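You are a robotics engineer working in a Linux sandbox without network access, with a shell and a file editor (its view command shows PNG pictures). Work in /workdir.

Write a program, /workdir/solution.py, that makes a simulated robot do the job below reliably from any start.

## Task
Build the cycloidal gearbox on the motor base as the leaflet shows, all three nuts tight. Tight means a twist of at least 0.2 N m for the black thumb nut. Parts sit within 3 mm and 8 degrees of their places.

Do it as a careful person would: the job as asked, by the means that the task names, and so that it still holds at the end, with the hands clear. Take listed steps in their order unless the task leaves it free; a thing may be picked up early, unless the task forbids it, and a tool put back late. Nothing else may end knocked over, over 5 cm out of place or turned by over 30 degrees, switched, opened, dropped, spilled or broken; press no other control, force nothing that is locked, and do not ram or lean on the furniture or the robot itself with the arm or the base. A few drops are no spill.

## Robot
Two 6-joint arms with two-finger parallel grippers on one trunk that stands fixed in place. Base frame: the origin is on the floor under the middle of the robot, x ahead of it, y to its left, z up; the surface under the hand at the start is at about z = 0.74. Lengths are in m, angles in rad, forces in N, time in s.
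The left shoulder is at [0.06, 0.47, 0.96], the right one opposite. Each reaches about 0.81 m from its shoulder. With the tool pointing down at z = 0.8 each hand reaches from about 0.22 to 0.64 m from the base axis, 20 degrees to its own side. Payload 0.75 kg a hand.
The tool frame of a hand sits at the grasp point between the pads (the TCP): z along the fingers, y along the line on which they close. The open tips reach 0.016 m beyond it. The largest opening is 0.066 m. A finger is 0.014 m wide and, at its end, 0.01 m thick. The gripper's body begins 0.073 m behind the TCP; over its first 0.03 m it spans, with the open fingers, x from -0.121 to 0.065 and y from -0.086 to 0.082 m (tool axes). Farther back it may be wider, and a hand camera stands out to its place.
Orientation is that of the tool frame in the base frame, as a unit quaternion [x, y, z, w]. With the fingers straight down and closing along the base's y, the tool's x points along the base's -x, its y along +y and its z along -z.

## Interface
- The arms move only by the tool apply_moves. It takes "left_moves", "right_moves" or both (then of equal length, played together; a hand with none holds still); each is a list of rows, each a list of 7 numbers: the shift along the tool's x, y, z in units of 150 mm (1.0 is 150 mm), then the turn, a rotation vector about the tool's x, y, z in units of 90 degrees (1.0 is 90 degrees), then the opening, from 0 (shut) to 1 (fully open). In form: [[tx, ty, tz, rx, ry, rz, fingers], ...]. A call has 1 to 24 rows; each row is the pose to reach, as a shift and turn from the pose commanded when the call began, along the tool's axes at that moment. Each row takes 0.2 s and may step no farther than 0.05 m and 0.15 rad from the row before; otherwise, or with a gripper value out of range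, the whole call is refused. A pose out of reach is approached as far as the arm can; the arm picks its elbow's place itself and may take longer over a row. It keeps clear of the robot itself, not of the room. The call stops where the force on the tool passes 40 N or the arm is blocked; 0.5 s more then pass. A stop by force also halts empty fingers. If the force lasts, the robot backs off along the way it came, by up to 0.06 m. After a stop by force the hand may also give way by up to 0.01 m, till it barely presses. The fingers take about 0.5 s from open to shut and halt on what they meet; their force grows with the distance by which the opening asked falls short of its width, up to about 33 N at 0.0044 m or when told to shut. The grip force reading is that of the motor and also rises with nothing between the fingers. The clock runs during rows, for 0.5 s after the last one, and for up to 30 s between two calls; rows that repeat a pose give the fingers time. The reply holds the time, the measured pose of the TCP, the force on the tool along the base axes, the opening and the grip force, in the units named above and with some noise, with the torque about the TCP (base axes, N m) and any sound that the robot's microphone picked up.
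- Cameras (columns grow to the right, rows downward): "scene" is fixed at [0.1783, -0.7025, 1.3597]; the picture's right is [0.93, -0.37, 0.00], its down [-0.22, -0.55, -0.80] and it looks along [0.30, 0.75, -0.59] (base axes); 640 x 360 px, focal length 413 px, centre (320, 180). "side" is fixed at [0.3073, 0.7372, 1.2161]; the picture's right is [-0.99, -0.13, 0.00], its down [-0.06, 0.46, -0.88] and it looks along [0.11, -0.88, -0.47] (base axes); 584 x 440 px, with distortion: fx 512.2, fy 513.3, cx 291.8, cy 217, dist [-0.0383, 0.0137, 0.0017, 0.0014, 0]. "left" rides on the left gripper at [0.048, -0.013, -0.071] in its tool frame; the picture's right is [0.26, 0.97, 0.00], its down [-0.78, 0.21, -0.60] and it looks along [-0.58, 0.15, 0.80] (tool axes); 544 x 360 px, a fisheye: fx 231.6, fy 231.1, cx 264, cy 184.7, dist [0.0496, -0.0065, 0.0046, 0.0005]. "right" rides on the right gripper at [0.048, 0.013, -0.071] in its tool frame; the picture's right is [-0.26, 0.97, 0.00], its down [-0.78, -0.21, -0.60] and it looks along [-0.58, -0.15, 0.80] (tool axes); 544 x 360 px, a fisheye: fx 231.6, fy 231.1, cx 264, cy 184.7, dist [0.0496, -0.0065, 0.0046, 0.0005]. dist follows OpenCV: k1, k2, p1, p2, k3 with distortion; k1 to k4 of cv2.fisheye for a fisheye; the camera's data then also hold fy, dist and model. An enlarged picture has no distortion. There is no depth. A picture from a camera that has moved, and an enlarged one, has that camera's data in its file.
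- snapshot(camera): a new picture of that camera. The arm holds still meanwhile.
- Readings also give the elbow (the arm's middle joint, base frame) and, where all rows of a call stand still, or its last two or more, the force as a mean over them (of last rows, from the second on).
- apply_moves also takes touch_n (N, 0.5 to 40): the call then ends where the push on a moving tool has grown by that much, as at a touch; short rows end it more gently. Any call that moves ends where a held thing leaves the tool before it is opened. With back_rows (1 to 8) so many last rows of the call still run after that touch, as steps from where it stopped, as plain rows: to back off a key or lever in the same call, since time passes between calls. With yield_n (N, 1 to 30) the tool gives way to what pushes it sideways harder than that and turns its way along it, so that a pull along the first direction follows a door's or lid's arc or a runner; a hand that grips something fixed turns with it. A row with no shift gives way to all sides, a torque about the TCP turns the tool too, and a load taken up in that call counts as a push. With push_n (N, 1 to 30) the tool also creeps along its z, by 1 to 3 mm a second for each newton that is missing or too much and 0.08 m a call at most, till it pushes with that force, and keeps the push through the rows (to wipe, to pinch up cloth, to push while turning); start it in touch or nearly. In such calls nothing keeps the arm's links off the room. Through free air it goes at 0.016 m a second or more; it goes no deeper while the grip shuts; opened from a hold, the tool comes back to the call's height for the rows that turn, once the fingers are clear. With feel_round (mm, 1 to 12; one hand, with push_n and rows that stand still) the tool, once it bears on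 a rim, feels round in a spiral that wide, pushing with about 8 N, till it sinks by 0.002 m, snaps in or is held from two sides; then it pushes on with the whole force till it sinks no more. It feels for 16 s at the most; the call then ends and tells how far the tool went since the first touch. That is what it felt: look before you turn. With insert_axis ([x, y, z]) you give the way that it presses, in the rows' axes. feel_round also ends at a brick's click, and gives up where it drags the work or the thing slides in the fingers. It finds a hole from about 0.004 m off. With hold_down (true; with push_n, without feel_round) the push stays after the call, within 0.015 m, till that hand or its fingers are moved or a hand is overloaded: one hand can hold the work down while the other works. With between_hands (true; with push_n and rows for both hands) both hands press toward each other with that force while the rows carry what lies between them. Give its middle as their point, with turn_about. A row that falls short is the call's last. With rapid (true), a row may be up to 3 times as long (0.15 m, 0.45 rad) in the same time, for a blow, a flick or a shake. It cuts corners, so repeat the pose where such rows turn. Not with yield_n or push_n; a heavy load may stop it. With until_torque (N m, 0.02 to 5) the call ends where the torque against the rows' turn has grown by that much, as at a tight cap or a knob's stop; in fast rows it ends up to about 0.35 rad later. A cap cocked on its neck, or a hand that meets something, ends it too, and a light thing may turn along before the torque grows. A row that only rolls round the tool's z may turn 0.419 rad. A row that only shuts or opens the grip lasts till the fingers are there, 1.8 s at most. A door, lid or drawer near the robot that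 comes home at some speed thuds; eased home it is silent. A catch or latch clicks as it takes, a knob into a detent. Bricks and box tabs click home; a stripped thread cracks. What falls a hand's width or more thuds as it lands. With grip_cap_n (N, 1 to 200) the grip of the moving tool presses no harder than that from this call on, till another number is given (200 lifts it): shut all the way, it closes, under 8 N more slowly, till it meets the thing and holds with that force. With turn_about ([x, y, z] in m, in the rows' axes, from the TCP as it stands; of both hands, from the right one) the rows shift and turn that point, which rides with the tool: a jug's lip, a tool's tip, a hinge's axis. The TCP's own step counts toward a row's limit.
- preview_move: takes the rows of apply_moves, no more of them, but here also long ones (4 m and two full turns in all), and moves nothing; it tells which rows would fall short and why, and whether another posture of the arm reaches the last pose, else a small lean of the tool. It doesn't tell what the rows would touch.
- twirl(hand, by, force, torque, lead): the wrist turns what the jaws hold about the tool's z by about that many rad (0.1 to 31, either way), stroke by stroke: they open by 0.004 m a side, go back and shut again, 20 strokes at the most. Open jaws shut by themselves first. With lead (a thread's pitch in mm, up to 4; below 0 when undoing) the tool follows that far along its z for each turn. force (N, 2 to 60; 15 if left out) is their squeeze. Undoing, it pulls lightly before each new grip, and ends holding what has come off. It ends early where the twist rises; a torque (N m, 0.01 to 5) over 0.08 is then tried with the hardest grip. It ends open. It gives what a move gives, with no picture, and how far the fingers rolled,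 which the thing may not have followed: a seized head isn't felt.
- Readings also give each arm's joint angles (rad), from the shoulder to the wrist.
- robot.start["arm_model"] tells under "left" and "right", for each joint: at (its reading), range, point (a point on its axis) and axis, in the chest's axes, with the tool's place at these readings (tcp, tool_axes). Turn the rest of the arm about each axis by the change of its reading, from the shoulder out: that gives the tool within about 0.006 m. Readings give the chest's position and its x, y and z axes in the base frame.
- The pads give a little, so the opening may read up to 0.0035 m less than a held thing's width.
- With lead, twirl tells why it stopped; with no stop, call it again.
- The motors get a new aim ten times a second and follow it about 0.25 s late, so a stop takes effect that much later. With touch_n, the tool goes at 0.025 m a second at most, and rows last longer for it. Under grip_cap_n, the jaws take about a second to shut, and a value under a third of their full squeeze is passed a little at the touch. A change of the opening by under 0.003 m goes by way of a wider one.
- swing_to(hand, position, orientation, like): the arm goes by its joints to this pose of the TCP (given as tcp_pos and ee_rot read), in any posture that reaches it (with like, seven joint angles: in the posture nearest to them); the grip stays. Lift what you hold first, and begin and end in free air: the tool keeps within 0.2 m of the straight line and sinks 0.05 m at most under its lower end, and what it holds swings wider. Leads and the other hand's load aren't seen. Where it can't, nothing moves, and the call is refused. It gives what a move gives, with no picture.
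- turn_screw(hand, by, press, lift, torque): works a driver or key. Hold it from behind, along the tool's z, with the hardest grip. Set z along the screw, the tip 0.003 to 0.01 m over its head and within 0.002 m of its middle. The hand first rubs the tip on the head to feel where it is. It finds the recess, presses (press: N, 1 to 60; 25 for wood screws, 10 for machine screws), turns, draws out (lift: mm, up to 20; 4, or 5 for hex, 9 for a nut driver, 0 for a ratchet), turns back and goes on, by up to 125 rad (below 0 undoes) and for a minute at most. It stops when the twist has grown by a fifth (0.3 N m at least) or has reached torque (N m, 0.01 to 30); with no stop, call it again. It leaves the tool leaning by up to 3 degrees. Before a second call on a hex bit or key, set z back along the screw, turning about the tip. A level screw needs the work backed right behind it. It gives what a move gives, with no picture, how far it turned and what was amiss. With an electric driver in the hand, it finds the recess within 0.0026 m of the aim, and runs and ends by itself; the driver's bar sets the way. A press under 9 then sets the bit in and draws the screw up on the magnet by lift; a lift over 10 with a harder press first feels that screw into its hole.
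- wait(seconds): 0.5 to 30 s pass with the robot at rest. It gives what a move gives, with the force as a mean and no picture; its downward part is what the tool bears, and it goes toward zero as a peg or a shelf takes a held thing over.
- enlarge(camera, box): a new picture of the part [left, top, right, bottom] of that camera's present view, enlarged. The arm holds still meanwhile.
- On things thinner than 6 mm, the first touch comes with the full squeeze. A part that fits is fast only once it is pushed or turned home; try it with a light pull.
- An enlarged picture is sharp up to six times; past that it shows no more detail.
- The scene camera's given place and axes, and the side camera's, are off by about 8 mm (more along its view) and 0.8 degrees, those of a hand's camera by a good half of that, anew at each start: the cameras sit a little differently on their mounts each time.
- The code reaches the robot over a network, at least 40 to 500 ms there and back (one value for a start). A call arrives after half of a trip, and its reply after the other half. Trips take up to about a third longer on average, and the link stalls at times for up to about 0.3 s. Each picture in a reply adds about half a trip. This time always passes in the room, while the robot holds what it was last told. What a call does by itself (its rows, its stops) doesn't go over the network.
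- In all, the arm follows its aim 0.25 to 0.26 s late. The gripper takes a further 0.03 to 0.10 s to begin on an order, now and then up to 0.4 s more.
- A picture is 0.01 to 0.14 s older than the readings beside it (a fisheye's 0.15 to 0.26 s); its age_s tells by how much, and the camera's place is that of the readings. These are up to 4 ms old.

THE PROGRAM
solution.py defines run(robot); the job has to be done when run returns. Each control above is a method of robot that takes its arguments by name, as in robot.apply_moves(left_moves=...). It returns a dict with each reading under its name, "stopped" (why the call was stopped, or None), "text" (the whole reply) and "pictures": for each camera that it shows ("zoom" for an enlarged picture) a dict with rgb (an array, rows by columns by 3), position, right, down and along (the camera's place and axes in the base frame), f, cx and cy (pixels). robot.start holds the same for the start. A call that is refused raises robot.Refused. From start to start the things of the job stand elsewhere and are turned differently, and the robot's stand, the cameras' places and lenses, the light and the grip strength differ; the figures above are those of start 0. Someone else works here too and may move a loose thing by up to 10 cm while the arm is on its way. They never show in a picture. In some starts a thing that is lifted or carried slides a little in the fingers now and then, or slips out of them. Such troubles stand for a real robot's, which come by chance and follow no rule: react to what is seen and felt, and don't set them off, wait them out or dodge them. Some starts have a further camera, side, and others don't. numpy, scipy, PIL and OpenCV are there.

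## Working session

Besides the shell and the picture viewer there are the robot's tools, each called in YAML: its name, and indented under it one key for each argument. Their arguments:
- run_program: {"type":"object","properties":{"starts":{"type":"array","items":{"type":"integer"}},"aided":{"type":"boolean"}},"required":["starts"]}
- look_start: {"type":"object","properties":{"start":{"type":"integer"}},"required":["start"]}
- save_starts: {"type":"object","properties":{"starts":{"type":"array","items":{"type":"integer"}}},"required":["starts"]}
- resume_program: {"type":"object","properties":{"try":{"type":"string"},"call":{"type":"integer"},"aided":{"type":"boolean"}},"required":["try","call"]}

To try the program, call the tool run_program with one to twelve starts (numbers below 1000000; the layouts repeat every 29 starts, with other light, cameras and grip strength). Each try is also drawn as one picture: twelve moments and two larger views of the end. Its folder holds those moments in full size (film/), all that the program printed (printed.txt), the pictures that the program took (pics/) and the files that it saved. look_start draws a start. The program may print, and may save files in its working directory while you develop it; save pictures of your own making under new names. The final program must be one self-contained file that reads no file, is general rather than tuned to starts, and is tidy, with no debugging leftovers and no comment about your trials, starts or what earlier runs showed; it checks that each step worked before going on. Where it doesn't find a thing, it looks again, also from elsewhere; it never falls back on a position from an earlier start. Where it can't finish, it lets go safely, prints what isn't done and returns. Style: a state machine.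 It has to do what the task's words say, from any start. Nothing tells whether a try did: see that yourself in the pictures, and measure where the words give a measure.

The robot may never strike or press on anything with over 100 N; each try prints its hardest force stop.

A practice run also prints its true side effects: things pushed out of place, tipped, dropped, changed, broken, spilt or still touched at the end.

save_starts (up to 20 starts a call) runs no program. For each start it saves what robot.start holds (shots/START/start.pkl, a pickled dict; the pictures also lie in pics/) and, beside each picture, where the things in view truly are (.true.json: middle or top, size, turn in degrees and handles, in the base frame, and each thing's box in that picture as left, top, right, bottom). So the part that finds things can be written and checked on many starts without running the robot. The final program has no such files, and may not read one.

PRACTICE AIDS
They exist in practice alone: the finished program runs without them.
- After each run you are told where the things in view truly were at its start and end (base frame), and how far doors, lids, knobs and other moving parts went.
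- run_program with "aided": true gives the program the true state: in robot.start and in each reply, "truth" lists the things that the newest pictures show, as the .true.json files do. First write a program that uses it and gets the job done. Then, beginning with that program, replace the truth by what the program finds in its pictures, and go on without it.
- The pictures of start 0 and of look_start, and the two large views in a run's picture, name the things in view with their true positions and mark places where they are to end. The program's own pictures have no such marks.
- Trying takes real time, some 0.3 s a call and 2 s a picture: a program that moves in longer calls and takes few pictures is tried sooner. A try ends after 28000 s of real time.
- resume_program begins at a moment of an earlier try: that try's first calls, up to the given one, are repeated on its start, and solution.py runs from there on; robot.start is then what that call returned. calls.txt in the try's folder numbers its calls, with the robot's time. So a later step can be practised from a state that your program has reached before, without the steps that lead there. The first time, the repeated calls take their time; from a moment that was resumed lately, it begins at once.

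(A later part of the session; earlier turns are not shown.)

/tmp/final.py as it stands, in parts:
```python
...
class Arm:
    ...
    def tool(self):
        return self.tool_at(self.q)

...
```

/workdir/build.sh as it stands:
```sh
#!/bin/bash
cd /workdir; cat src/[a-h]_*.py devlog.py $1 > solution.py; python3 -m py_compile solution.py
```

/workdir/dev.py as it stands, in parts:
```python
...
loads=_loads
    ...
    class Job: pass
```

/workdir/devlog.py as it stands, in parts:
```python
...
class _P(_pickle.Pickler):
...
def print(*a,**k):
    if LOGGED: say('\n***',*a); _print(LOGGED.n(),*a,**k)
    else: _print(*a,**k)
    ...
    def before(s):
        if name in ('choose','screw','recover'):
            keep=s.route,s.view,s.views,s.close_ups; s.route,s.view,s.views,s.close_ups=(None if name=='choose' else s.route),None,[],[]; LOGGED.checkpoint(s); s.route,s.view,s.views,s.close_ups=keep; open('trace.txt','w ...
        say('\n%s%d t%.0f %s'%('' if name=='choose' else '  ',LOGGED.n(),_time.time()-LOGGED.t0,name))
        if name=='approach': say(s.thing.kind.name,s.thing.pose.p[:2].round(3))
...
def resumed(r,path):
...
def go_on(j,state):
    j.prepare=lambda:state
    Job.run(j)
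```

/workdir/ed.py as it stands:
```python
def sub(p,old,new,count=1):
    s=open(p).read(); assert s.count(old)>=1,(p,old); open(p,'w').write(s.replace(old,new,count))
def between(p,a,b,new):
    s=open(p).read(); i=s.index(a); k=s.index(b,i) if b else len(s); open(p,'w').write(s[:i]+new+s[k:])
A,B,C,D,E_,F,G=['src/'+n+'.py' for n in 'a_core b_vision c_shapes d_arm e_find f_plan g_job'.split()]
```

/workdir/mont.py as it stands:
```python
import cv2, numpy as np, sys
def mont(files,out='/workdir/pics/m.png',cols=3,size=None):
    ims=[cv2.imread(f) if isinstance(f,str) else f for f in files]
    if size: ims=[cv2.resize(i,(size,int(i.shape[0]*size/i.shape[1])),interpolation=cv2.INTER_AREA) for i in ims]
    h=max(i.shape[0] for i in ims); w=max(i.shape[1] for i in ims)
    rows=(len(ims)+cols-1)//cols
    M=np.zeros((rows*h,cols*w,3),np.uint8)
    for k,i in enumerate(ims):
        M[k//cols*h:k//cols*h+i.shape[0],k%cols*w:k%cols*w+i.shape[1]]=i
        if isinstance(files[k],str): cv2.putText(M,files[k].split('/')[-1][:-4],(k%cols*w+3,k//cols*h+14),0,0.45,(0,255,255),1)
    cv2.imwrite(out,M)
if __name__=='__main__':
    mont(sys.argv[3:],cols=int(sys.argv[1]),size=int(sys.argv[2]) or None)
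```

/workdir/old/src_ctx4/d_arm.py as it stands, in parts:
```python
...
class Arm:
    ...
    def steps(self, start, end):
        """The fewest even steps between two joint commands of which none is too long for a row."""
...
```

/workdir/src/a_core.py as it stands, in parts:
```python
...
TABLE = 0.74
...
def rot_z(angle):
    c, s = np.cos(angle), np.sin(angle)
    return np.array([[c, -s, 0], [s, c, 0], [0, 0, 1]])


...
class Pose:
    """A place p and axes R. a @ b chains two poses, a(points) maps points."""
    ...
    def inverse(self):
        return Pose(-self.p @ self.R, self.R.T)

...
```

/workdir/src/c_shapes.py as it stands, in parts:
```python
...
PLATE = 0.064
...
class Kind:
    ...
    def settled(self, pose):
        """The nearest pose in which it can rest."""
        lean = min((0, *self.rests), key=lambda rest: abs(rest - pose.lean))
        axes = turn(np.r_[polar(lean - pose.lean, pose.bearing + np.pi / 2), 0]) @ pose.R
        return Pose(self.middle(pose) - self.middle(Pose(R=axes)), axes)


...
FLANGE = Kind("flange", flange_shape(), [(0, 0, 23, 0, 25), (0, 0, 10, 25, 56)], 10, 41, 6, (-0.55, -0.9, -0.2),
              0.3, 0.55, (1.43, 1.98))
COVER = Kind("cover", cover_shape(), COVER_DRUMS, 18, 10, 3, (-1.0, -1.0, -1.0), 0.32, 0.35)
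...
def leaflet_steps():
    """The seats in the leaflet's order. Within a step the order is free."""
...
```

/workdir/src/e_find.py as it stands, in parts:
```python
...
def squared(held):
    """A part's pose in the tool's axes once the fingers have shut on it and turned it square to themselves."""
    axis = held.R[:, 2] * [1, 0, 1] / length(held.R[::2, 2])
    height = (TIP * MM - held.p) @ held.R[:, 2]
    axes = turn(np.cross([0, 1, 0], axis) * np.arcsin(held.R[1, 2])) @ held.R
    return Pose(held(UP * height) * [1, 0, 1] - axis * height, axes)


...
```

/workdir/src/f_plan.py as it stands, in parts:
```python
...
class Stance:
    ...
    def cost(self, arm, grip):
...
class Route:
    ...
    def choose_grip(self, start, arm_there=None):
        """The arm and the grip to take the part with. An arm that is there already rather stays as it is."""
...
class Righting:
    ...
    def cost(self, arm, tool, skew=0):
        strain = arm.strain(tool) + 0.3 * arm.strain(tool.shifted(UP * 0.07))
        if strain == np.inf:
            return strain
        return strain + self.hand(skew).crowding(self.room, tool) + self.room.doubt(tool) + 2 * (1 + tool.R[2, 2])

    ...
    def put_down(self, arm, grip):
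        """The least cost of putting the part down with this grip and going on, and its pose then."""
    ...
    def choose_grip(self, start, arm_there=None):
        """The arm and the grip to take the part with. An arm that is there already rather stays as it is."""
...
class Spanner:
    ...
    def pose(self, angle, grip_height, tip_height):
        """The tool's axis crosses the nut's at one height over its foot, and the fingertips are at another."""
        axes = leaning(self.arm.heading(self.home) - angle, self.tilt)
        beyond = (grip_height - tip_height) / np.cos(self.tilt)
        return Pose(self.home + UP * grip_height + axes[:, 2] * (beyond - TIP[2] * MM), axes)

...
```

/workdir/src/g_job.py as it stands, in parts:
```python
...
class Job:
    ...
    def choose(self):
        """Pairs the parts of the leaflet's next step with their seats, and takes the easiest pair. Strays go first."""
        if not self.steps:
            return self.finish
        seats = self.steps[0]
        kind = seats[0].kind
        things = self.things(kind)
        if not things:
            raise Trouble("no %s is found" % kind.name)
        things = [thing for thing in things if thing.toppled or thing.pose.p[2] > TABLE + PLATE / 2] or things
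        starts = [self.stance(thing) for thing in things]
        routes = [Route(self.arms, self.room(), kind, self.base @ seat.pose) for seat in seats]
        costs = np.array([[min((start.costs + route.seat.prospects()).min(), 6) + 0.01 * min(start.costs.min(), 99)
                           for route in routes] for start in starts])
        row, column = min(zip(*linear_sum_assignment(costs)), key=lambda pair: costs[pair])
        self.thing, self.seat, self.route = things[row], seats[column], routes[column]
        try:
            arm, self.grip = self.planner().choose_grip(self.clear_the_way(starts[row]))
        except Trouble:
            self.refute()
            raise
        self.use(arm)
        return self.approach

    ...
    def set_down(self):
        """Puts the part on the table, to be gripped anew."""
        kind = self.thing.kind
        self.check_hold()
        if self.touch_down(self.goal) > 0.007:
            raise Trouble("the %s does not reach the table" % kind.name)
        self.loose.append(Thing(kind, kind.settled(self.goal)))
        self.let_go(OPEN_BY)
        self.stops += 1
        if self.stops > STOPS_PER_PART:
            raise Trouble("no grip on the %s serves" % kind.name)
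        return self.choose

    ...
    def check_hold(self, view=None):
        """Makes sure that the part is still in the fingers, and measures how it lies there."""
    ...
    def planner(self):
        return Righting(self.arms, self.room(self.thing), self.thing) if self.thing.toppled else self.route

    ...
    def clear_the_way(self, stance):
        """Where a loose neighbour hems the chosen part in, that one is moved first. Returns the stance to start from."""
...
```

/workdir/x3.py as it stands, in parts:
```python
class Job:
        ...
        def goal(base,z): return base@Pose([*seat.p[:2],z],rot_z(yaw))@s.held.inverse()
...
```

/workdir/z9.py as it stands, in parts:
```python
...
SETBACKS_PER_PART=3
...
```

run_program:
  starts: [4,5,9,12]
  aided: true

```text
start 4: the program ran to its end; ended at 1046 s after 370 calls; force stops 1, the hardest at 40 N; side effects: none; picture: runs/048_start4/film.png
truly, at the start (base frame, m): brass cam middle [0.573, 0.141, 0.751], turned 81.0 degrees; steel roller middle [0.385, 0.365, 0.758], turned -28.0 degrees; steel roller middle [0.613, 0.195, 0.758], turned 159.0 degrees; steel roller middle [0.289, -0.068, 0.758], turned -149.0 degrees; steel roller middle [0.571, -0.014, 0.758], turned 80.0 degrees; steel roller middle [0.275, -0.004, 0.758], turned 80.0 degrees; steel roller middle [0.321, -0.004, 0.758], turned 91.0 degrees; steel roller middle [0.354, 0.374, 0.758], turned 104.0 degrees; green lobed disc middle [0.434, 0.183, 0.751], turned 71.0 degrees; purple output flange middle [0.526, 0.261, 0.768], turned -142.0 degrees; clear cover middle [0.56, -0.186, 0.75], turned 176.0 degrees; black thumb nut middle [0.484, -0.078, 0.748], turned -164.0 degrees; black thumb nut middle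 [0.323, 0.105, 0.748], turned -167.0 degrees; black thumb nut middle [0.434, -0.239, 0.748], turned 97.0 degrees; motor base middle [0.455, 0.03, 0.795], turned -90.0 degrees; roller holder middle [0.34, 0.22, 0.749], turned -90.0 degrees
truly, at the end (base frame, m): brass cam middle [0.297, -0.093, 0.751], turned 164.0 degrees; steel roller middle [0.385, 0.365, 0.758], turned -28.0 degrees; steel roller middle [0.613, 0.195, 0.758], turned 159.0 degrees; steel roller middle [0.595, 0.193, 0.745], turned 129.0 degrees; steel roller middle [0.571, -0.014, 0.758], turned 80.0 degrees; steel roller middle [0.275, -0.004, 0.758], turned 80.0 degrees; steel roller middle [0.321, -0.004, 0.758], turned 91.0 degrees; steel roller middle [0.354, 0.374, 0.758], turned 104.0 degrees; green lobed disc middle [0.434, 0.183, 0.751], turned 71.0 degrees; purple output flange middle [0.526, 0.261, 0.768], turned -142.0 degrees; clear cover middle [0.56, -0.186, 0.75], turned 176.0 degrees; black thumb nut middle [0.484, -0.078, 0.748], turned -164.0 degrees; black thumb nut middle [0.323, 0.105, 0.748], turned -167.0 degrees; black thumb nut middle [0.434, -0.239, 0.748], turned 97.0 degrees; brass collet middle [0.335, -0.44, 0.766], turned -90.0 degrees; blue lock pin middle [0.331, 0.508, 0.755], turned -90.0 degrees
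74 DROP roller [0.5738 0.217  0.7887]
74 Setback: dropped
117 Setback: the roller is not where it was seen
163 Setback: the roller is not where it was seen
204 Setback: the roller is not where it was seen
207 SKIP roller
220 Setback: stopped in row 14 (left hand): the force on the tool passed its limit at 40 N (the readings are from after the stop); the commanded pose is now the measured one
228 DROP cam [0.5697 0.0946 0.7789]
228 Setback: dropped
306 Setback: the right arm cannot take a pose
361 RECOVERED cam
370 The gearbox is built and its three nuts are tight.
370 calls 370 real 1478 s

start 5: the program ran to its end; ended at 1189 s after 425 calls; force stops 0; side effects: none; picture: runs/048_start5/film.png
truly, at the start (base frame, m): brass cam middle [0.372, 0.228, 0.751], turned -116.0 degrees; steel roller middle [0.509, 0.148, 0.758], turned -20.0 degrees; steel roller middle [0.446, 0.073, 0.758], turned -12.0 degrees; steel roller middle [0.321, -0.185, 0.758], turned 49.0 degrees; steel roller middle [0.279, 0.043, 0.758], turned -33.0 degrees; steel roller middle [0.321, -0.146, 0.758], turned -101.0 degrees; steel roller middle [0.267, -0.067, 0.758], turned 82.0 degrees; steel roller middle [0.598, 0.134, 0.758], turned 114.0 degrees; green lobed disc middle [0.443, 0.187, 0.751], turned 30.0 degrees; purple output flange middle [0.576, -0.059, 0.768], turned 2.0 degrees; clear cover middle [0.501, -0.294, 0.75], turned 139.0 degrees; black thumb nut middle [0.38, -0.357, 0.748], turned -122.0 degrees; black thumb nut middle [0.306, -0.004, 0.748], turned 167.0 degrees; black thumb nut middle [0.342, -0.099, 0.748], turned 129.0 degrees; motor base middle [0.455, -0.07, 0.795], turned -90.0 degrees; roller holder middle [0.34, 0.12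, 0.749], turned -90.0 degrees
truly, at the end (base frame, m): brass cam middle [0.377, -0.169, 0.751], turned 133.0 degrees; steel roller middle [0.509, 0.148, 0.758], turned -20.0 degrees; steel roller middle [0.446, 0.073, 0.758], turned -12.0 degrees; steel roller middle [0.297, -0.19, 0.758], turned -11.0 degrees; steel roller middle [0.279, 0.043, 0.758], turned -33.0 degrees; steel roller middle [0.321, -0.146, 0.758], turned -101.0 degrees; steel roller middle [0.267, -0.067, 0.758], turned 82.0 degrees; steel roller middle [0.598, 0.134, 0.758], turned 114.0 degrees; green lobed disc middle [0.443, 0.187, 0.751], turned 30.0 degrees; purple output flange middle [0.576, -0.059, 0.768], turned 2.0 degrees; clear cover middle [0.501, -0.294, 0.75], turned 139.0 degrees; black thumb nut middle [0.38, -0.357, 0.748], turned -122.0 degrees; black thumb nut middle [0.306, -0.004, 0.748], turned 167.0 degrees; black thumb nut middle [0.342, -0.099, 0.748], turned 129.0 degrees; blue lock pin middle [0.331, 0.408, 0.755], turned -90.0 degrees; blue lock pin middle [0.331, 0.452, 0.755], turned -90.0 degrees
72 DROP cam [0.5519 0.0921 0.7787]
72 Setback: dropped
114 Setback: the cam is not where it was seen
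185 Setback: stopped in row 9 (left hand): the held thing left the tool; the commanded pose is now the measured one
238 RECOVERED cam
259 DROP roller [ 0.5936 -0.218   0.7924]
259 Setback: dropped
321 STOOD roller []
338 DROP cam [0.5514 0.0684 0.7783]
338 Setback: dropped
423 STOOD cam [([0.377, -0.169, 0.751], 180)]
425 The gearbox is built and its three nuts are tight.
425 calls 425 real 1744 s

start 9: the program ran to its end; ended at 2380 s after 783 calls; force stops 0; side effects: none; picture: runs/048_start9/film.png
truly, at the start (base frame, m): brass cam middle [0.567, -0.035, 0.751], turned -1.0 degrees; steel roller middle [0.305, 0.257, 0.758], turned 59.0 degrees; steel roller middle [0.473, 0.19, 0.758], turned 135.0 degrees; steel roller middle [0.35, 0.242, 0.758], turned -86.0 degrees; steel roller middle [0.357, 0.003, 0.758], turned -174.0 degrees; steel roller middle [0.516, 0.054, 0.758], turned 121.0 degrees; steel roller middle [0.433, 0.09, 0.758], turned -147.0 degrees; steel roller middle [0.345, -0.097, 0.758], turned 149.0 degrees; green lobed disc middle [0.614, 0.166, 0.751], turned -76.0 degrees; purple output flange middle [0.605, -0.131, 0.768], turned 169.0 degrees; clear cover middle [0.606, -0.294, 0.75], turned 12.0 degrees; black thumb nut middle [0.454, 0.048, 0.748], turned 51.0 degrees; black thumb nut middle [0.307, -0.35, 0.748], turned 169.0 degrees; black thumb nut middle [0.467, -0.238, 0.748], turned 53.0 degrees; roller holder middle [0.34, 0.12, 0.749], turned -90.0 degrees; motor base middle [0.455, -0.07, 0.795], turned -90.0 degrees
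truly, at the end (base frame, m): brass cam middle [0.336, -0.109, 0.751], turned 119.0 degrees; steel roller middle [0.305, 0.257, 0.758], turned 59.0 degrees; steel roller middle [0.473, 0.19, 0.758], turned 135.0 degrees; steel roller middle [0.35, 0.242, 0.758], turned -86.0 degrees; steel roller middle [0.357, 0.003, 0.758], turned -174.0 degrees; steel roller middle [0.516, 0.054, 0.758], turned 121.0 degrees; steel roller middle [0.433, 0.09, 0.758], turned -147.0 degrees; steel roller middle [0.296, -0.151, 0.758], turned 108.0 degrees; green lobed disc middle [0.614, 0.166, 0.751], turned -76.0 degrees; purple output flange middle [0.34, -0.235, 0.76], turned 127.0 degrees; clear cover middle [0.606, -0.294, 0.75], turned 12.0 degrees; black thumb nut middle [0.454, 0.048, 0.748], turned 51.0 degrees; black thumb nut middle [0.307, -0.35, 0.748], turned 169.0 degrees; black thumb nut middle [0.548, -0.186, 0.748], turned -33.0 degrees; blue lock pin middle [0.331, 0.408, 0.755], turned -90.0 degrees; blue lock pin middle [0.331, 0.452, 0.755], turned -90.0 degrees
74 DROP nut [ 0.5476 -0.2106  0.7773]
74 Setback: dropped
125 RECOVERED nut
144 DROP roller [ 0.5507 -0.1332  0.7876]
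144 Setback: dropped
205 STOOD roller []
218 DROP cam [ 0.5415 -0.2746  0.7873]
218 Setback: dropped
298 STOOD cam [([0.336, -0.109, 0.751], 0)]
310 DROP roller [ 0.5425 -0.2384  0.7951]
310 Setback: dropped
372 STOOD roller []
384 DROP flange [ 0.5588 -0.0912  0.8054]
384 Setback: dropped
659 Setback: no grip on the flange serves
719 Setback: no grip on the flange serves
778 Setback: no grip on the flange serves
781 SKIP flange
783 The gearbox is built and its three nuts are tight.
783 calls 783 real 3450 s

start 12: the program ran to its end; ended at 1150 s after 417 calls; force stops 0; side effects: none; picture: runs/048_start12/film.png
truly, at the start (base frame, m): brass cam middle [0.59, 0.101, 0.751], turned 59.0 degrees; steel roller middle [0.38, 0.357, 0.758], turned -119.0 degrees; steel roller middle [0.264, 0.396, 0.758], turned 165.0 degrees; steel roller middle [0.403, 0.191, 0.758], turned -70.0 degrees; steel roller middle [0.312, 0.391, 0.758], turned 18.0 degrees; steel roller middle [0.532, 0.319, 0.758], turned -40.0 degrees; steel roller middle [0.525, 0.144, 0.758], turned -157.0 degrees; steel roller middle [0.472, 0.321, 0.758], turned -7.0 degrees; green lobed disc middle [0.464, 0.215, 0.751], turned -65.0 degrees; purple output flange middle [0.479, 0.385, 0.768], turned -58.0 degrees; clear cover middle [0.523, -0.11, 0.75], turned 43.0 degrees; black thumb nut middle [0.399, -0.069, 0.748], turned -156.0 degrees; black thumb nut middle [0.48, -0.232, 0.748], turned 112.0 degrees; black thumb nut middle [0.331, -0.23, 0.748], turned -50.0 degrees; motor base middle [0.405, 0.08, 0.795], turned -90.0 degrees; roller holder middle [0.29, 0.27, 0.749], turned -90.0 degrees
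truly, at the end (base frame, m): brass cam middle [0.286, -0.079, 0.751], turned -114.0 degrees; steel roller middle [0.38, 0.357, 0.758], turned -119.0 degrees; steel roller middle [0.264, 0.396, 0.758], turned 165.0 degrees; steel roller middle [0.403, 0.191, 0.758], turned -70.0 degrees; steel roller middle [0.312, 0.391, 0.758], turned 18.0 degrees; steel roller middle [0.306, 0.137, 0.758], turned 161.0 degrees; steel roller middle [0.525, 0.144, 0.758], turned -157.0 degrees; steel roller middle [0.386, -0.043, 0.758], turned -123.0 degrees; green lobed disc middle [0.464, 0.215, 0.751], turned -65.0 degrees; purple output flange middle [0.479, 0.385, 0.768], turned -58.0 degrees; clear cover middle [0.523, -0.11, 0.75], turned 43.0 degrees; black thumb nut middle [0.598, 0.235, 0.748], turned -17.0 degrees; black thumb nut middle [0.48, -0.232, 0.748], turned 112.0 degrees; black thumb nut middle [0.331, -0.23, 0.748], turned -50.0 degrees; brass collet middle [0.285, -0.39, 0.766], turned -90.0 degrees; blue lock pin middle [0.281, 0.558, 0.755], turned -90.0 degrees
73 DROP nut [0.575  0.1986 0.7825]
73 Setback: dropped
118 Setback: the nut is not where it was seen
167 RECOVERED nut
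186 DROP roller [0.5458 0.2346 0.7923]
186 Setback: dropped
246 STOOD roller []
258 DROP cam [0.5438 0.2629 0.7807]
258 Setback: dropped
338 STOOD cam [([0.286, -0.079, 0.751], 0)]
352 DROP roller [0.5584 0.0625 0.788 ]
352 Setback: dropped
415 STOOD roller []
417 The gearbox is built and its three nuts are tight.
417 calls 417 real 1732 s
```

```bash
cd /workdir; f(){ awk -v lo=$2 -v hi=$3 '{n=$1+0; if($1 ~ /^[0-9]+$/) cur=n; if(cur>=lo&&cur<=hi) print}' runs/048_start$1/trace.txt | sed -E 's/look 0\.[0-4][0-9]( L[0-9.]+)? \([^)]*\) //g; s/\(.(co|di).[^)]*\),? ?//g' | grep -vE "^ *[0-9]+ t[0-9]+ recover" | cut -c1-$4; }; f 9 384 560 330; echo ======; f 4 74 365 360
```

```text
  388 t1462 survey TRUE [([0.56, -0.148, 0.76], 114)] TRUE [([0.56, -0.148, 0.76], 114)] 
  422 t1536 search_gearbox ongear 0.19/1324 (-16.1,73.5,10.8) lean 0.09 
  422 t1657 take_stock [('flL', 0.571, -0.173), ('ca', 0.331, -0.111), ('nu', 0.45, 0.046), ('nu', 0.546, -0.187), ('nu', 0.303, -0.352), ('ro', 0.301, 0.255), ('ro', 0.348, 0.24), ('ro', 0.354, 0.001), ('ro', 0.512, 0.053), ('ro', 0.292, -0.153), ('ro', 0.43, 0.09), ('ro', 0.469, 0.188)] 
422 t1691 choose rplan right tilt 0.10 bank -0.00 skew 0.00 cost 1.3 
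  423 t1723 approach flange [ 0.571 -0.173] look 0.79 L1.99 (0.5,2.0,-0.1,-328.0) look 0.79 L1.99 (1.9,1.0,-0.1,-317.8) rplan right tilt -0.02 bank -0.27 skew -0.00 cost 0.4 look 0.80 L1.99 (-0.5,-0.3,0.5,-3.2) look 0.80 L1.99 (-1.5,-1.3,0.5,-360.6) rplan right tilt -0.02 bank -0.27 skew -0.00 cost 0.4 
  429 t1776 take go (-0.6,-0.1,-0.6) look 0.82 L1.99 (-0.2,-0.3,0.2,-0.9) go (-0.3,0.3,-0.5) w18.8 go (-0.1,-1.7,-4.3) 
  434 t1793 bring hand 0.79 (-0.4,-0.6,-0.1,15.8,-1.6) rput lean 1.43 [ 0.307 -0.025  0.76 ] tilt 0.57 cost 0.6 
  438 t1834 set_down hand 0.83 (0.2,0.2,0.0,-7.6,3.7) go (-0.6,0.3,-1.9) go (0.0,-0.6,-2.0) go (0.4,0.8,-1.2) go (0.5,1.1,-0.0) go (0.3,0.3,1.6) go (0.4,1.3,3.2) w31.9 go (-0.3,0.6,-1.8) 
447 t1849 choose rplan right tilt 0.50 bank -0.00 skew -0.00 cost 0.6 
  447 t1857 approach flange [ 0.307 -0.025] look 0.79 L1.98 (-0.6,-2.1,1.0,-148.6) rplan right tilt 0.30 bank -0.00 skew -0.00 cost 0.2 look 0.80 L1.98 (-0.2,0.4,-0.4,1.0) look 0.80 L1.97 (2.0,0.3,-0.4,-142.0) rplan right tilt 0.30 bank 0.00 skew -0.00 cost 0.3 
  453 t1904 take go (0.2,0.3,-0.2) look 0.83 L1.98 (-0.1,-0.4,-0.3,-1.3) go (-1.2,0.9,-0.0) w18.7 go (0.2,-1.9,-3.0) 
  458 t1919 bring hand 0.81 (-0.5,-0.5,0.2,-1.8,9.2) rput lean 1.43 [ 0.317 -0.025  0.76 ] tilt -0.25 cost 0.1 
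  461 t1937 set_down hand 0.82 (0.0,0.0,0.2,4.4,-0.1) go (-0.3,0.6,0.3) go (-0.4,0.6,-0.8) go (-0.5,0.3,-1.2) go (-0.4,0.5,-0.1) go (0.2,1.0,3.2) w31.9 go (-0.5,-0.9,-0.8) 
469 t1951 choose rplan right tilt 0.50 bank -0.00 skew -0.00 cost 1.1 
  469 t1958 approach flange [ 0.317 -0.025] look 0.80 L1.98 (0.4,-0.5,0.8,-153.5) rplan right tilt 0.30 bank 0.00 skew -0.00 cost 0.3 look 0.80 L1.97 (0.0,0.4,-0.1,1.2) look 0.80 L1.97 (-0.3,-0.7,-0.1,-142.8) rplan right tilt 0.30 bank 0.00 skew -0.00 cost 0.3 
  474 t2000 take go (-0.5,-0.1,0.5) look 0.84 L1.97 (-0.0,0.0,-0.2,0.2) go (0.6,-0.0,1.1) w19.0 go (-0.3,-2.1,-1.7) 
  479 t2014 bring hand 0.81 (-0.2,0.2,0.8,6.5,-5.8) rput lean 1.43 [ 0.317 -0.025  0.76 ] tilt -0.24 cost 0.1 
  482 t2033 set_down hand 0.82 (-0.0,-0.1,-0.1,-3.2,2.8) go (-0.5,-2.0,-1.4) go (-1.1,-1.1,-1.8) go (-0.7,0.2,-0.6) go (-0.0,-0.5,-0.2) go (0.7,0.3,3.8) w32.1 go (-0.3,0.0,-0.8) 
490 t2047 choose rplan right tilt 0.50 bank -0.00 skew -0.00 cost 1.1 
  490 t2052 approach flange [ 0.317 -0.025] look 0.80 L1.98 (2.1,-1.9,0.7,-224.6) rplan right tilt 0.30 bank -0.00 skew -0.00 cost 0.5 look 0.81 L1.97 (-0.2,0.5,-0.4,1.5) look 0.80 L1.97 (0.7,0.5,-0.4,-141.0) rplan right tilt 0.30 bank -0.00 skew -0.00 cost 0.5 
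  495 t2094 take go (0.3,0.2,0.7) look 0.84 L1.97 (0.1,0.0,-0.6,-0.5) go (1.1,-0.3,1.4) w18.7 go (-0.0,-2.2,-1.5) 
  500 t2110 bring hand 0.82 (-0.5,0.1,0.3,6.8,-4.6) rput lean 1.43 [ 0.317 -0.025  0.76 ] tilt -0.24 cost 0.1 
  503 t2130 set_down hand 0.80 (-0.0,-0.1,0.0,-1.0,1.9) go (0.2,-0.1,-0.2) go (-0.6,-0.1,-0.9) go (-0.6,0.4,-2.1) go (-0.0,-0.1,-0.2) go (-0.0,-0.1,3.6) w31.9 go (-0.3,-0.6,-1.2) 
511 t2144 choose rplan right tilt 0.50 bank -0.00 skew -0.00 cost 1.1 
  511 t2150 approach flange [ 0.317 -0.025] look 0.80 L1.98 (3.1,-1.6,1.2,-253.7) rplan right tilt 0.10 bank -0.00 skew -0.00 cost 0.3 look 0.80 L1.97 (0.1,0.8,-0.9,0.3) look 0.80 L1.97 (1.0,0.9,-0.9,-556.6) rplan right tilt 0.10 bank 0.00 skew -0.00 cost 0.3 
  516 t2198 take go (-0.3,1.2,0.4) look 0.84 L1.97 (-0.2,-0.1,-0.0,-0.3) go (0.1,0.4,0.3) w18.8 go (-0.0,-1.7,-1.3) 
  521 t2214 bring hand 0.83 (-0.1,0.2,0.5,3.5,-5.5) rput lean 1.43 [ 0.317 -0.025  0.76 ] tilt -0.44 cost 0.2 
  524 t2245 set_down hand 0.80 (0.1,0.0,-0.2,-2.0,-0.9) go (-0.4,0.1,-2.0) go (-0.8,-0.3,-1.5) go (0.2,0.9,-1.6) go (0.1,0.7,-0.5) go (0.2,0.7,3.3) w31.8 go (-0.4,-0.7,-2.1) 
532 t2259 choose rplan right tilt 0.50 bank -0.00 skew -0.00 cost 1.1 
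  532 t2266 approach flange [ 0.317 -0.025] look 0.81 L1.98 (1.8,-1.4,0.9,-217.7) rplan right tilt 0.30 bank 0.00 skew -0.00 cost 0.4 look 0.80 L1.97 (-0.2,0.3,-0.8,-0.8) look 0.80 L1.97 (0.8,0.4,-0.8,-143.6) rplan right tilt 0.30 bank -0.00 skew -0.00 cost 0.4 
  537 t2316 take go (-0.1,0.2,-0.2) look 0.84 L1.97 (0.1,0.1,-0.0,0.6) go (1.4,0.2,0.7) w18.8 go (0.1,-1.9,-1.9) 
  542 t2332 bring hand 0.81 (-0.5,-0.4,0.1,-0.5,4.8) rput lean 1.43 [ 0.317 -0.025  0.76 ] tilt -0.25 cost 0.1 
  545 t2354 set_down hand 0.81 (-0.0,-0.0,0.2,1.9,-0.3) go (-0.6,1.2,-0.1) go (0.7,-0.3,-0.8) go (0.1,0.3,-0.6) go (0.2,0.1,-0.1) go (0.1,0.9,1.3) go (0.8,2.0,5.2) w31.9 go (-0.1,-0.4,-1.1) 
554 t2370 choose rplan right tilt 0.50 bank -0.00 skew -0.00 cost 1.1 
  554 t2379 approach flange [ 0.317 -0.025] look 0.81 L1.98 (1.3,-1.6,0.9,-185.3) rplan right tilt 0.30 bank -0.00 skew -0.00 cost 0.3 look 0.80 L1.97 (0.1,0.6,-0.4,-0.0) look 0.80 L1.97 (1.0,-0.5,-0.4,-144.0) rplan right tilt 0.30 bank -0.00 skew -0.00 cost 0.3 
  559 t2425 take go (-0.8,-0.4,0.5) look 0.84 L1.97 (-0.4,-0.3,-0.3,1.2) go (0.4,0.6,1.2) w19.3 go (0.8,-2.6,-1.9) 
======
  78 t278 survey TRUE [([0.595, 0.193, 0.745], 90)] TRUE [([0.595, 0.193, 0.745], 90)] 
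  112 t353 search_gearbox ongear 0.56/104 (58.0,1.7,-5.2) lean 0.04 
  112 t378 take_stock [('fl', 0.526, 0.261), ('ca', 0.57, 0.14), ('nu', 0.483, -0.078), ('nu', 0.432, -0.24), ('nu', 0.322, 0.106), ('ro', 0.384, 0.366), ('ro', 0.354, 0.375), ('ro', 0.273, -0.004), ('ro', 0.569, -0.015), ('ro', 0.318, -0.003), ('roL', 0.555, 0.395), ('ro', 0.613, 0.194)] 
112 t422 choose rplan left tilt 0.90 bank -0.00 skew 0.80 cost 8.5 
  114 t459 approach roller [0.555 0.395] 
*** Setback: the roller is not where it was seen 
  120 t474 survey TRUE [([0.595, 0.193, 0.745], 90)] TRUE [([0.595, 0.193, 0.745], 90)] 
  155 t554 search_gearbox ongear 0.43/144 (-29.2,50.4,-1.0) lean 0.04 
  155 t567 take_stock [('fl', 0.525, 0.261), ('ca', 0.57, 0.14), ('nu', 0.432, -0.239), ('nu', 0.483, -0.078), ('nu', 0.322, 0.106), ('ro', 0.354, 0.375), ('ro', 0.274, -0.004), ('ro', 0.569, -0.015), ('ro', 0.384, 0.365), ('ro', 0.318, -0.004), ('ro', 0.612, 0.195), ('roL', 0.572, 0.395)] 
155 t591 choose rplan left tilt -0.60 bank 0.00 skew -0.80 cost 3.9 
  157 t621 approach roller [0.572 0.395] look 0.50 L1.58 (-6.9,-1.5,-1.1,-9.1) 
*** Setback: the roller is not where it was seen 
  166 t643 survey TRUE [([0.595, 0.193, 0.745], 90)] TRUE [([0.595, 0.193, 0.745], 90)] 
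  200 t712 search_gearbox ongear 0.54/102 (58.5,1.3,-5.2) lean 0.04 
  200 t723 take_stock [('fl', 0.524, 0.26), ('ca', 0.57, 0.14), ('nu', 0.432, -0.239), ('nu', 0.483, -0.078), ('nu', 0.322, 0.106), ('ro', 0.354, 0.375), ('ro', 0.274, -0.004), ('ro', 0.569, -0.015), ('ro', 0.384, 0.365), ('ro', 0.318, -0.004), ('ro', 0.612, 0.195), ('roL', 0.556, 0.388)] 
200 t744 choose rplan left tilt -0.60 bank 0.00 skew 0.80 cost 3.7 
  201 t772 approach roller [0.52  0.396] 
*** Setback: the roller is not where it was seen 
*** SKIP roller 
207 t786 choose plan left tilt 0.25 cost 0.2 
  207 t788 approach cam [0.57 0.14] look 0.89 (0.6,0.9,1.1,-1719.5) look 0.89 (0.6,0.9,1.1,-1719.5) look 0.51 L1.55 (2.7,-5.6,-14.1,-160.8) look 0.81 L3.14 (-0.5,0.8,0.9,1580.6) plan left tilt 0.18 cost 0.1 look 0.84 (0.1,-0.3,0.1,-0.6) look 0.84 (1.3,-0.3,0.1,-1720.4) look 0.77 L3.14 (0.2,-0.2,-0.1,1605.0) plan left tilt 0.18 cost 0.1 
  213 t820 take go (-0.6,0.2,-1.1) look 0.87 (-0.1,-0.0,-0.5,-2.8) go (-0.8,0.2,-1.0) w16.8 go (-0.9,-0.6,-2.9) 
*** Setback: stopped in row 14 (left hand): the force on the tool passed its limit at 40 N (the readings are from after the stop); the commanded pose is now the measured one 
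*** DROP cam [0.5697 0.0946 0.7789] 
*** Setback: dropped 
  232 t864 survey TRUE [([0.575, 0.119, 0.751], 180)] TRUE [([0.575, 0.119, 0.751], 180)] 
  266 t936 search_gearbox ongear 0.39/1002 (-0.4,-0.8,-0.3) lean 0.03 
  266 t972 take_stock [('fl', 0.525, 0.26), ('caL', 0.575, 0.119), ('nu', 0.483, -0.078), ('nu', 0.322, 0.106), ('nu', 0.432, -0.239), ('ro', 0.354, 0.375), ('ro', 0.384, 0.365), ('ro', 0.569, -0.015), ('ro', 0.273, -0.004), ('ro', 0.318, -0.004), ('ro', 0.612, 0.195)] 
266 t1002 choose rplan left tilt 0.90 bank -0.00 skew 0.00 cost 2.9 
  268 t1039 approach cam [0.575 0.119] look 0.88 L3.14 (-1.7,2.4,0.5,-2817.7) look 0.83 (0.8,-1.2,0.4,468.5) look 0.50 L1.48 (-2.2,3.4,3.6,46.0) look 0.88 L3.14 (-0.5,1.2,0.5,-2990.9) rplan left tilt -0.70 bank -0.00 skew -0.00 cost 1.8 look 0.88 L3.10 (0.9,-1.1,0.3,7.5) look 0.83 (-0.2,-1.3,0.4,464.1) look 0.87 L3.10 (-0.3,-1.1,0.3,-2987.5) rplan left tilt 
  274 t1100 take go (0.1,1.5,-2.2) look 0.89 L3.13 (-0.4,0.7,-0.1,3.0) go (-0.1,0.8,0.6) w16.3 go (-0.2,0.1,-3.2) 
  279 t1119 bring hand 0.90 (0.1,-0.3,0.3,10.2,9.4) rput lean 1.57 [ 0.346 -0.123  0.749] tilt 0.88 cost 1.8 
  282 t1144 set_down hand 0.90 (0.0,-0.0,0.1,-5.7,11.6) go (-1.5,1.6,-2.0) go (-0.4,0.9,-2.2) go (-0.7,0.9,-1.2) go (-1.1,-0.8,0.9) go (-0.1,-1.5,4.8) w30.2 go (0.0,0.3,-1.7) 
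290 t1160 choose rplan right tilt -0.60 bank 0.00 skew -0.00 cost 0.8 
  292 t1185 approach cam [ 0.346 -0.123] look 0.86 L1.63 (10.6,5.0,7.8,-96.5) look 0.86 L1.63 (0.9,0.1,7.9,49.9) look 0.85 L1.51 (-0.0,-1.9,5.4,93.1) rplan right tilt -0.70 bank -0.00 skew -0.00 cost 0.7 
  295 t1216 take go (-0.8,-2.5,-3.7) look 0.80 L1.63 (0.4,-0.4,-2.0,70.6) go (-0.3,-3.1,-3.8) go (-0.4,-2.8,-4.4) go (-0.8,-3.1,-4.1) w16.6 go (-0.4,-1.8,-3.9) 
  302 t1237 bring hand 0.86 (-0.8,-0.0,4.1,7.7,-13.1) rput lean 0.01 [ 0.354 -0.13   0.74 ] tilt 0.88 cost 1.1 
  305 t1256 set_down hand 0.88 (0.2,-0.0,0.9,36.1,-1330.2) 
*** Setback: the right arm cannot take a pose 
  309 t1266 put_aside rput lean 0.01 [ 0.294 -0.09   0.74 ] tilt 0.94 cost 1.3 go (-0.0,-1.0,-0.9) go (-0.2,-0.4,-0.9) go (0.8,0.5,-1.2) go (0.2,0.0,-0.3) go (0.3,0.3,3.6) w29.8 go (0.8,-0.9,-1.4) 
  317 t1296 survey TRUE [([0.296, -0.09, 0.751], 0)] TRUE [([0.296, -0.09, 0.751], 0)] 
  352 t1373 search_gearbox ongear 0.37/1007 (-1.0,-0.7,-0.3) lean 0.04 
  352 t1389 take_stock [('fl', 0.525, 0.26), ('ca', 0.295, -0.09), ('nu', 0.483, -0.078), ('nu', 0.432, -0.239), ('nu', 0.322, 0.104), ('ro', 0.353, 0.374), ('ro', 0.274, -0.004), ('ro', 0.386, 0.365), ('ro', 0.569, -0.015), ('ro', 0.318, -0.004), ('ro', 0.612, 0.195)] 
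352 t1412 choose plan left tilt 0.22 cost 0.2 
  352 t1414 approach cam [ 0.295 -0.09 ] look 0.88 (-0.2,1.1,1.5,-291.6) look 0.88 (-0.2,1.1,1.5,-291.6) look 0.52 L1.63 (2.3,-13.3,-19.0,-147.5) look 0.50 L1.59 (-1.2,-6.5,-15.7,-189.7) look 0.80 L3.14 (1.0,1.0,1.4,2686.6) plan left tilt 0.23 cost 0.1 
  355 t1446 take go (0.1,1.3,-1.6) look 0.90 (-0.1,0.3,-0.3,18.3) go (-1.8,1.4,-1.8) go (-0.9,-0.7,-1.8) w16.5 go (0.4,1.4,-3.1) 
*** RECOVERED cam go (-0.8,0.8,-2.6) go (0.5,2.1,-3.9) go (-1.1,1.2,-2.6) go (-0.4,-0.2,-0.2) go (0.8,-1.6,3.7) w29.6 go (2.5,1.6,-3.2) 
```

```bash
cd /workdir && f(){ awk -v lo=$2 -v hi=$3 '{n=$1+0; if($1 ~ /^[0-9]+$/) cur=n; if(cur>=lo&&cur<=hi) print}' runs/048_start$1/trace.txt | sed -E 's/look 0\.[0-4][0-9]( L[0-9.]+)? \([^)]*\) //g; s/\(.(co|di|fl).[^)]*\),? ?//g' | grep -vE "^ *[0-9]+ t[0-9]+ (recover|search)" | cut -c1-$4; }; f 5 72 200 300; f 12 73 130 250; for s in 5 9 12; do grep -A3 "approach roller" runs/048_start$s/trace.txt | grep -oE "rplan [a-z]+ tilt [-0-9.]+ bank [-0-9.]+ skew [-0-9.]+ cost [0-9.]+|w[0-9.]+ |hand [0-9.]+ \([^)]*\) rput" | uniq | tr '\n' ';'; echo; done
python3 - <<'E'
from ed import *
sub(C,"0.3, 0.55, (1.43, 1.98))","0.3, 0.55, (1.98,))")
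sub(G,'''        things = [thing for thing in things if thing.toppled or thing.pose.p[2] > TABLE + PLATE / 2] or things
''','''        things = ([thing for thing in things if thing.pose.p[2] > TABLE + PLATE / 2]
                  or [thing for thing in things if not thing.toppled] or things)
''')
sub(G,'''"""Pairs the parts of the leaflet's next step with their seats, and takes the easiest pair. Strays go first."""''','''"""Pairs the parts of the leaflet's next step with their seats, and takes the easiest pair.

        A part that has fallen onto the gearbox goes first, one that has toppled on the table last."""''')
sub(G,'''        kind = self.thing.kind
        self.check_hold()
        if self.touch_down''','''        kind, before = self.thing.kind, self.held
        self.check_hold()
        self.goal = self.goal @ Pose(R=rot_z((before.inverse() @ self.held).yaw))
        if self.touch_down''')
E
cat > ac4.py <<'E'
from dev import *
for ck in sys.argv[1:]:
  j=loads(ck); j.mishaps=[]; j.use=lambda a:setattr(j,'arm',a)
  for k in range(4):
    T=time.time(); Job.choose(j); t=j.thing; tool=t.pose@j.grip
    if not t.toppled:
        if t.kind is FLANGE: break
        j.loose.remove(t); print('moved',t.kind.name); continue
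    R=j.planner(); g=squared(j.grip.inverse()).inverse(); c,goal=R.put_down(j.arm,g)
    print(j.arm.name,'tilt %.2f bank %.2f cost %.1f'%(np.arcsin(-tool.R[2,0]),tool.R[2,1],R.cost(j.arm,tool)),'-> lean %.2f bearing %.2f'%(goal.lean,goal.bearing),goal.p,'tilt %.2f cost %.1f total %.1f'%(np.arcsin(-(goal@g).R[2,0]),R.cost(j.arm,goal@g),c),'%.0f s'%(time.time()-T))
    t.pose=t.kind.settled(goal)
    if not t.toppled: break
E
(timeout 200 python3 ac4.py runs/048_start9/ck_422.pkl > /tmp/1.txt 2>&1 & timeout 200 python3 ac4.py runs/047_start30/ck_363.pkl > /tmp/2.txt 2>&1; wait; cat /tmp/1.txt /tmp/2.txt)
```

```text
  76 t274 survey TRUE [([0.583, 0.083, 0.749], 90)] TRUE [([0.583, 0.083, 0.749], 90)] 
  110 t377 take_stock [('ca', 0.356, 0.156), ('nu', 0.34, -0.1), ('nu', 0.378, -0.359), ('nu', 0.302, -0.005), ('ro', 0.317, -0.186), ('ro', 0.316, -0.145), ('ro', 0.275, 0.043), ('ro', 0.594, 0.133), ('ro', 0.264, -0.068), ('ro', 0.506, 0.147), ('ro', 0.445, 0.071)] 
110 t419 choose plan left tilt 0.16 cost 8.1 
  111 t455 approach cam [0.356 0.156] 
*** Setback: the cam is not where it was seen 
  117 t475 survey TRUE [([0.583, 0.083, 0.749], 90)] TRUE [([0.583, 0.083, 0.749], 90)] 
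  151 t565 take_stock [('caL', 0.579, 0.084), ('nu', 0.378, -0.359), ('nu', 0.34, -0.1), ('nu', 0.304, -0.003), ('ro', 0.317, -0.185), ('ro', 0.316, -0.145), ('ro', 0.264, -0.068), ('ro', 0.593, 0.133), ('ro', 0.275, 0.045), ('ro', 0.444, 0.071), ('ro', 0.506, 0.147)] 
151 t589 choose rplan left tilt 0.90 bank 0.00 skew -0.00 cost 2.3 
  152 t621 approach cam [0.579 0.084] look 0.88 L1.58 (-1.8,-0.8,1.1,13.5) look 0.81 L1.56 (-2.1,-2.4,0.8,-2.5) rplan left tilt 0.40 bank -0.00 skew -0.00 cost 0.6 look 0.87 L1.58 (1.1,0.7,-0.1,0.1) look 0.87 L1.58 (-0.1,-0.6,-0.1,12.4) look 0.81 L1.56 (-0.0,-0.4,-0.4,14.3) look 0.54 L2.99 (-6.9,-0.
  158 t676 take go (-1.5,1.0,-4.4) look 0.89 L1.58 (-0.3,-0.0,0.0,2.2) go (2.0,-1.0,3.1) go (-0.1,0.6,-0.7) w16.9 go (-0.0,0.4,-0.7) 
  164 t693 bring hand 0.90 (0.0,0.1,-0.3,6.8,9.9) rput lean 1.57 [0.404 0.102 0.749] tilt 0.40 cost 0.8 
  167 t718 set_down hand 0.90 (0.1,-0.0,0.0,1.4,1.9) go (-0.4,-1.0,0.4) go (-0.7,-0.2,-0.0) go (-0.3,-0.8,0.3) go (0.7,-1.0,1.3) go (0.8,-1.1,5.0) w30.5 go (-0.4,-0.2,-0.7) 
175 t732 choose rplan left tilt -0.70 bank 0.00 skew 0.00 cost 1.0 
  175 t736 approach cam [0.404 0.102] look 0.87 L1.57 (2.5,-2.9,0.8,3.5) look 0.62 (-2.3,-0.4,0.4,-115.9) look 0.86 L1.59 (0.1,-0.7,0.6,-22.7) look 0.79 L1.50 (0.2,-0.2,2.2,113.1) look 0.59 L3.09 (-2.1,-0.6,-0.4,2703.0) rplan left tilt -0.70 bank 0.00 skew -0.00 cost 0.9 
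  178 t753 take go (-1.2,0.4,-0.6) look 0.84 L1.66 (1.0,-0.0,3.5,4.6) go (-0.1,1.1,-0.1) w16.9 go (0.3,0.8,-3.4) 
  183 t766 bring hand 0.86 (-1.2,0.3,3.3,61.5,230.8) rput lean 0.00 [0.373 0.009 0.74 ] tilt 0.94 cost 2.0 
*** Setback: stopped in row 9 (left hand): the held thing left the tool; the commanded pose is now the measured one 
  189 t776 survey TRUE [([0.408, 0.095, 0.751], 0)] TRUE [([0.408, 0.095, 0.751], 0)] 
  77 t282 survey TRUE [] TRUE [] 
  110 t421 take_stock [('ca', 0.591, 0.101), ('nuL', 0.573, 0.171), ('nu', 0.481, -0.234), ('nu', 0.333, -0.23), ('ro', 0.266, 0.397), ('ro', 0.315, 0.391), ('ro', 0.473, 0.321), ('ro', 0.535, 0.318), ('ro', 0.527, 0.143), ('ro', 0.383, 0.357), ('ro'
110 t459 choose rplan left tilt -0.70 bank 0.00 skew -0.00 cost 2.0 
  112 t496 approach nut [0.573 0.171] look 0.55 L3.10 (0.2,-0.6,5.7,0.5) look 0.86 (-1.2,-0.6,0.2,0.0) look 0.58 L0.80 (0.6,1.0,-3.9,-5.3) look 0.56 L0.74 (-0.0,1.0,-4.3,8.7) look 0.54 L3.12 (-0.0,1.8,5.8,-0.0) plan left tilt 0.15 cost 0.2 
*** Setback: the nut is not where it was seen 
  121 t528 survey TRUE [] TRUE [] 
w8.7 ;w28.7 ;w0.0 ;rplan right tilt -0.50 bank -0.00 skew 0.00 cost 1.2;w8.8 ;hand 0.85 (-0.2,-0.4,0.7,2.2,-12.9) rput;w21.8 ;
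w8.8 ;w28.7 ;w0.2 ;rplan right tilt 0.80 bank 0.00 skew -0.80 cost 2.0;w8.8 ;hand 0.76 (-2.4,0.7,0.8,23.6,6.4) rput;w21.5 ;w8.6 ;w28.2 ;w0.0 ;rplan right tilt -0.50 bank 0.00 skew -0.00 cost 1.3;w9.0 ;hand 0.84 (-1.2,-0.5,2.3,14.9,-12.4) rput;w21.6 ;
w8.6 ;w28.4 ;w0.0 ;rplan left tilt -0.50 bank -0.00 skew -0.00 cost 1.2;w8.8 ;hand 0.87 (1.3,0.5,1.0,29.0,3.4) rput;w21.6 ;w8.6 ;w28.5 ;w0.0 ;rplan left tilt 0.70 bank -0.00 skew -0.40 cost 1.3;rplan left tilt 0.70 bank 0.00 skew -0.40 cost 1.3;w8.8 ;hand 0.89 (-2.7,-0.6,2.2,-5.1,15.4) rput;w21.6 ;
right tilt 0.10 bank -0.00 cost 1.3 -> lean 1.98 bearing 0.00 [ 0.3066 -0.2323  0.7709] tilt 0.10 cost 0.1 total 7.1 27 s
right tilt 0.90 bank 0.00 cost 1.2 -> lean 0.20 bearing -2.79 [ 0.3375 -0.2304  0.7432] tilt -0.88 cost 0.8 total 2.8 5 s
moved nut
```

```bash
cd /workdir && cat > ac5.py <<'E'
from dev import *
j=loads('runs/047_start30/ck_363.pkl'); j.use=lambda a:setattr(j,'arm',a)
def show(): print([(t.kind.name,t.pose.p.round(3),round(t.pose.lean,2)) for t in j.loose],j.thing.kind.name,j.thing.pose.p,j.thing.pose.lean)
show(); Job.choose(j); show(); j.loose.remove(j.thing); T=time.time(); Job.choose(j); show(); print(time.time()-T)
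E
timeout 100 python3 ac5.py; cat /tmp/2.txt
```

```text
[('cover', array([ 0.598, -0.318,  0.74 ]), np.float64(0.0)), ('flange', array([ 0.531, -0.242,  0.771]), np.float64(1.98)), ('nut', array([ 0.46 , -0.323,  0.74 ]), np.float64(0.0)), ('nut', array([ 0.342, -0.329,  0.74 ]), np.float64(0.0)), ('nut', array([ 0.562, -0.208,  0.74 ]), np.float64(0.0))] flange [ 0.6233 -0.0729  0.742 ] 0.0
[('cover', array([ 0.598, -0.318,  0.74 ]), np.float64(0.0)), ('flange', array([ 0.562, -0.208,  0.74 ]), np.float64(0.0)), ('nut', array([ 0.46 , -0.323,  0.74 ]), np.float64(0.0)), ('nut', array([ 0.342, -0.329,  0.74 ]), np.float64(0.0)), ('nut', array([ 0.562, -0.208,  0.74 ]), np.float64(0.0))] nut [ 0.5618 -0.2082  0.74  ] 0.0
[('cover', array([ 0.598, -0.318,  0.74 ]), np.float64(0.0)), ('flange', array([ 0.562, -0.208,  0.74 ]), np.float64(0.0)), ('nut', array([ 0.46 , -0.323,  0.74 ]), np.float64(0.0)), ('nut', array([ 0.342, -0.329,  0.74 ]), np.float64(0.0))] flange [ 0.5618 -0.2082  0.74  ] 0.0
2.932647466659546
moved nut
```

```bash
cd /workdir && python3 - <<'E'
from ed import *
sub(G,'''        try:
            arm, self.grip = self.planner().choose_grip(self.clear_the_way(starts[row]))
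''','''        start = self.clear_the_way(starts[row])
        try:
            arm, self.grip = self.planner().choose_grip(start)
''')
E
cat > z7.py <<'E'

def main(r):
    j=resumed(r,'/workdir/runs/047_start30/ck_363.pkl'); j.steps=j.steps[:1]+j.steps[-1:]; j.views=[]
    done=Job.complete
    def complete(s): done(s); print('BUILT'); return s.finish
    Job.complete=complete
    global SETBACKS_PER_PART; SETBACKS_PER_PART=2
    j.steps=j.steps[:1]+[[s for s in leaflet_steps()[-2]]]+j.steps[-1:]
    go_on(j,j.choose)
E
./build.sh z7.py; python3 - <<'E'
from dev import *
log,notes=loads('runs/047_start30/log.pkl'); print(log[363][0],list(log[363][2])[:30]); print([s[0].kind.name for s in leaflet_steps()])
E
sed -n 362,366p runs/047_start30/calls.txt | cut -c1-150; timeout 200 python3 ac4.py runs/047_start30/ck_363.pkl
```

```text
snapshot ['stopped', 'text', 'taken', 'pictures']
['cam', 'roller', 'disc', 'flange', 'cover', 'nut']
362 888.7 s apply_moves
363 888.9 s snapshot
364 923.6 s apply_moves
365 927.6 s apply_moves
366 931.2 s apply_moves
moved nut
right tilt -0.02 bank 0.27 cost 2.8 -> lean 1.98 bearing 1.75 [ 0.3173 -0.2145  0.7709] tilt -0.00 cost 0.1 total 7.3 17 s
right tilt 0.80 bank 0.00 cost 1.0 -> lean 0.20 bearing -1.05 [ 0.33   -0.1043  0.743 ] tilt -0.98 cost 1.1 total 3.1 5 s
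```

resume_program:
  try: "047_start30"
  call: 362

```text
start 30: the program ran to its end; ended at 1205 s after 110 calls; force stops 0; side effects: none; picture: runs/049_start30/film.png
truly, at the start (base frame, m): brass cam middle [0.395, 0.187, 0.751], turned -9.0 degrees; steel roller middle [0.421, 0.047, 0.758], turned -21.0 degrees; steel roller middle [0.349, -0.094, 0.758], turned 104.0 degrees; steel roller middle [0.511, -0.057, 0.758], turned -37.0 degrees; steel roller middle [0.272, -0.18, 0.758], turned 145.0 degrees; steel roller middle [0.5, 0.144, 0.758], turned -124.0 degrees; steel roller middle [0.335, -0.139, 0.758], turned 30.0 degrees; steel roller middle [0.366, 0.145, 0.758], turned 5.0 degrees; green lobed disc middle [0.498, 0.023, 0.751], turned -16.0 degrees; purple output flange middle [0.627, -0.075, 0.768], turned -115.0 degrees; clear cover middle [0.596, -0.332, 0.75], turned 164.0 degrees; black thumb nut middle [0.565, -0.21, 0.748], turned 62.0 degrees; black thumb nut middle [0.461, -0.323, 0.748], turned -64.0 degrees; black thumb nut middle [0.343, -0.329, 0.748], turned 63.0 degrees; roller holder middle [0.34, 0.02, 0.749], turned -90.0 degrees; orange fingertip middle [0.435, 0.22, 0.753], turned -90.0 degrees
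truly, at the end (base frame, m): brass cam middle [0.455, -0.172, 0.815], turned -90.0 degrees; steel roller middle [0.487, -0.163, 0.813], turned -131.0 degrees; steel roller middle [0.429, -0.191, 0.812], turned 124.0 degrees; steel roller middle [0.481, -0.191, 0.812], turned -24.0 degrees; steel roller middle [0.423, -0.163, 0.812], turned 169.0 degrees; steel roller middle [0.441, -0.14, 0.812], turned 35.0 degrees; steel roller middle [0.47, -0.14, 0.812], turned 11.0 degrees; steel roller middle [0.455, -0.203, 0.812], turned 46.0 degrees; green lobed disc middle [0.456, -0.172, 0.815], turned -150.0 degrees; purple output flange middle [0.455, -0.17, 0.834], turned 90.0 degrees; clear cover middle [0.596, -0.332, 0.75], turned 164.0 degrees; black thumb nut middle [0.337, -0.108, 0.748], turned 92.0 degrees; black thumb nut middle [0.461, -0.323, 0.748], turned -64.0 degrees; black thumb nut middle [0.343, -0.329, 0.748], turned 63.0 degrees; blue lock pin middle [0.331, 0.308, 0.755], turned -90.0 degrees; pin rest middle [0.333, 0.33, 0.748], turned -90.0 degrees
23 Setback: the flange is not where it was seen
109 BUILT
110 The gearbox is built and its three nuts are tight.
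110 calls 110 real 561 s
```

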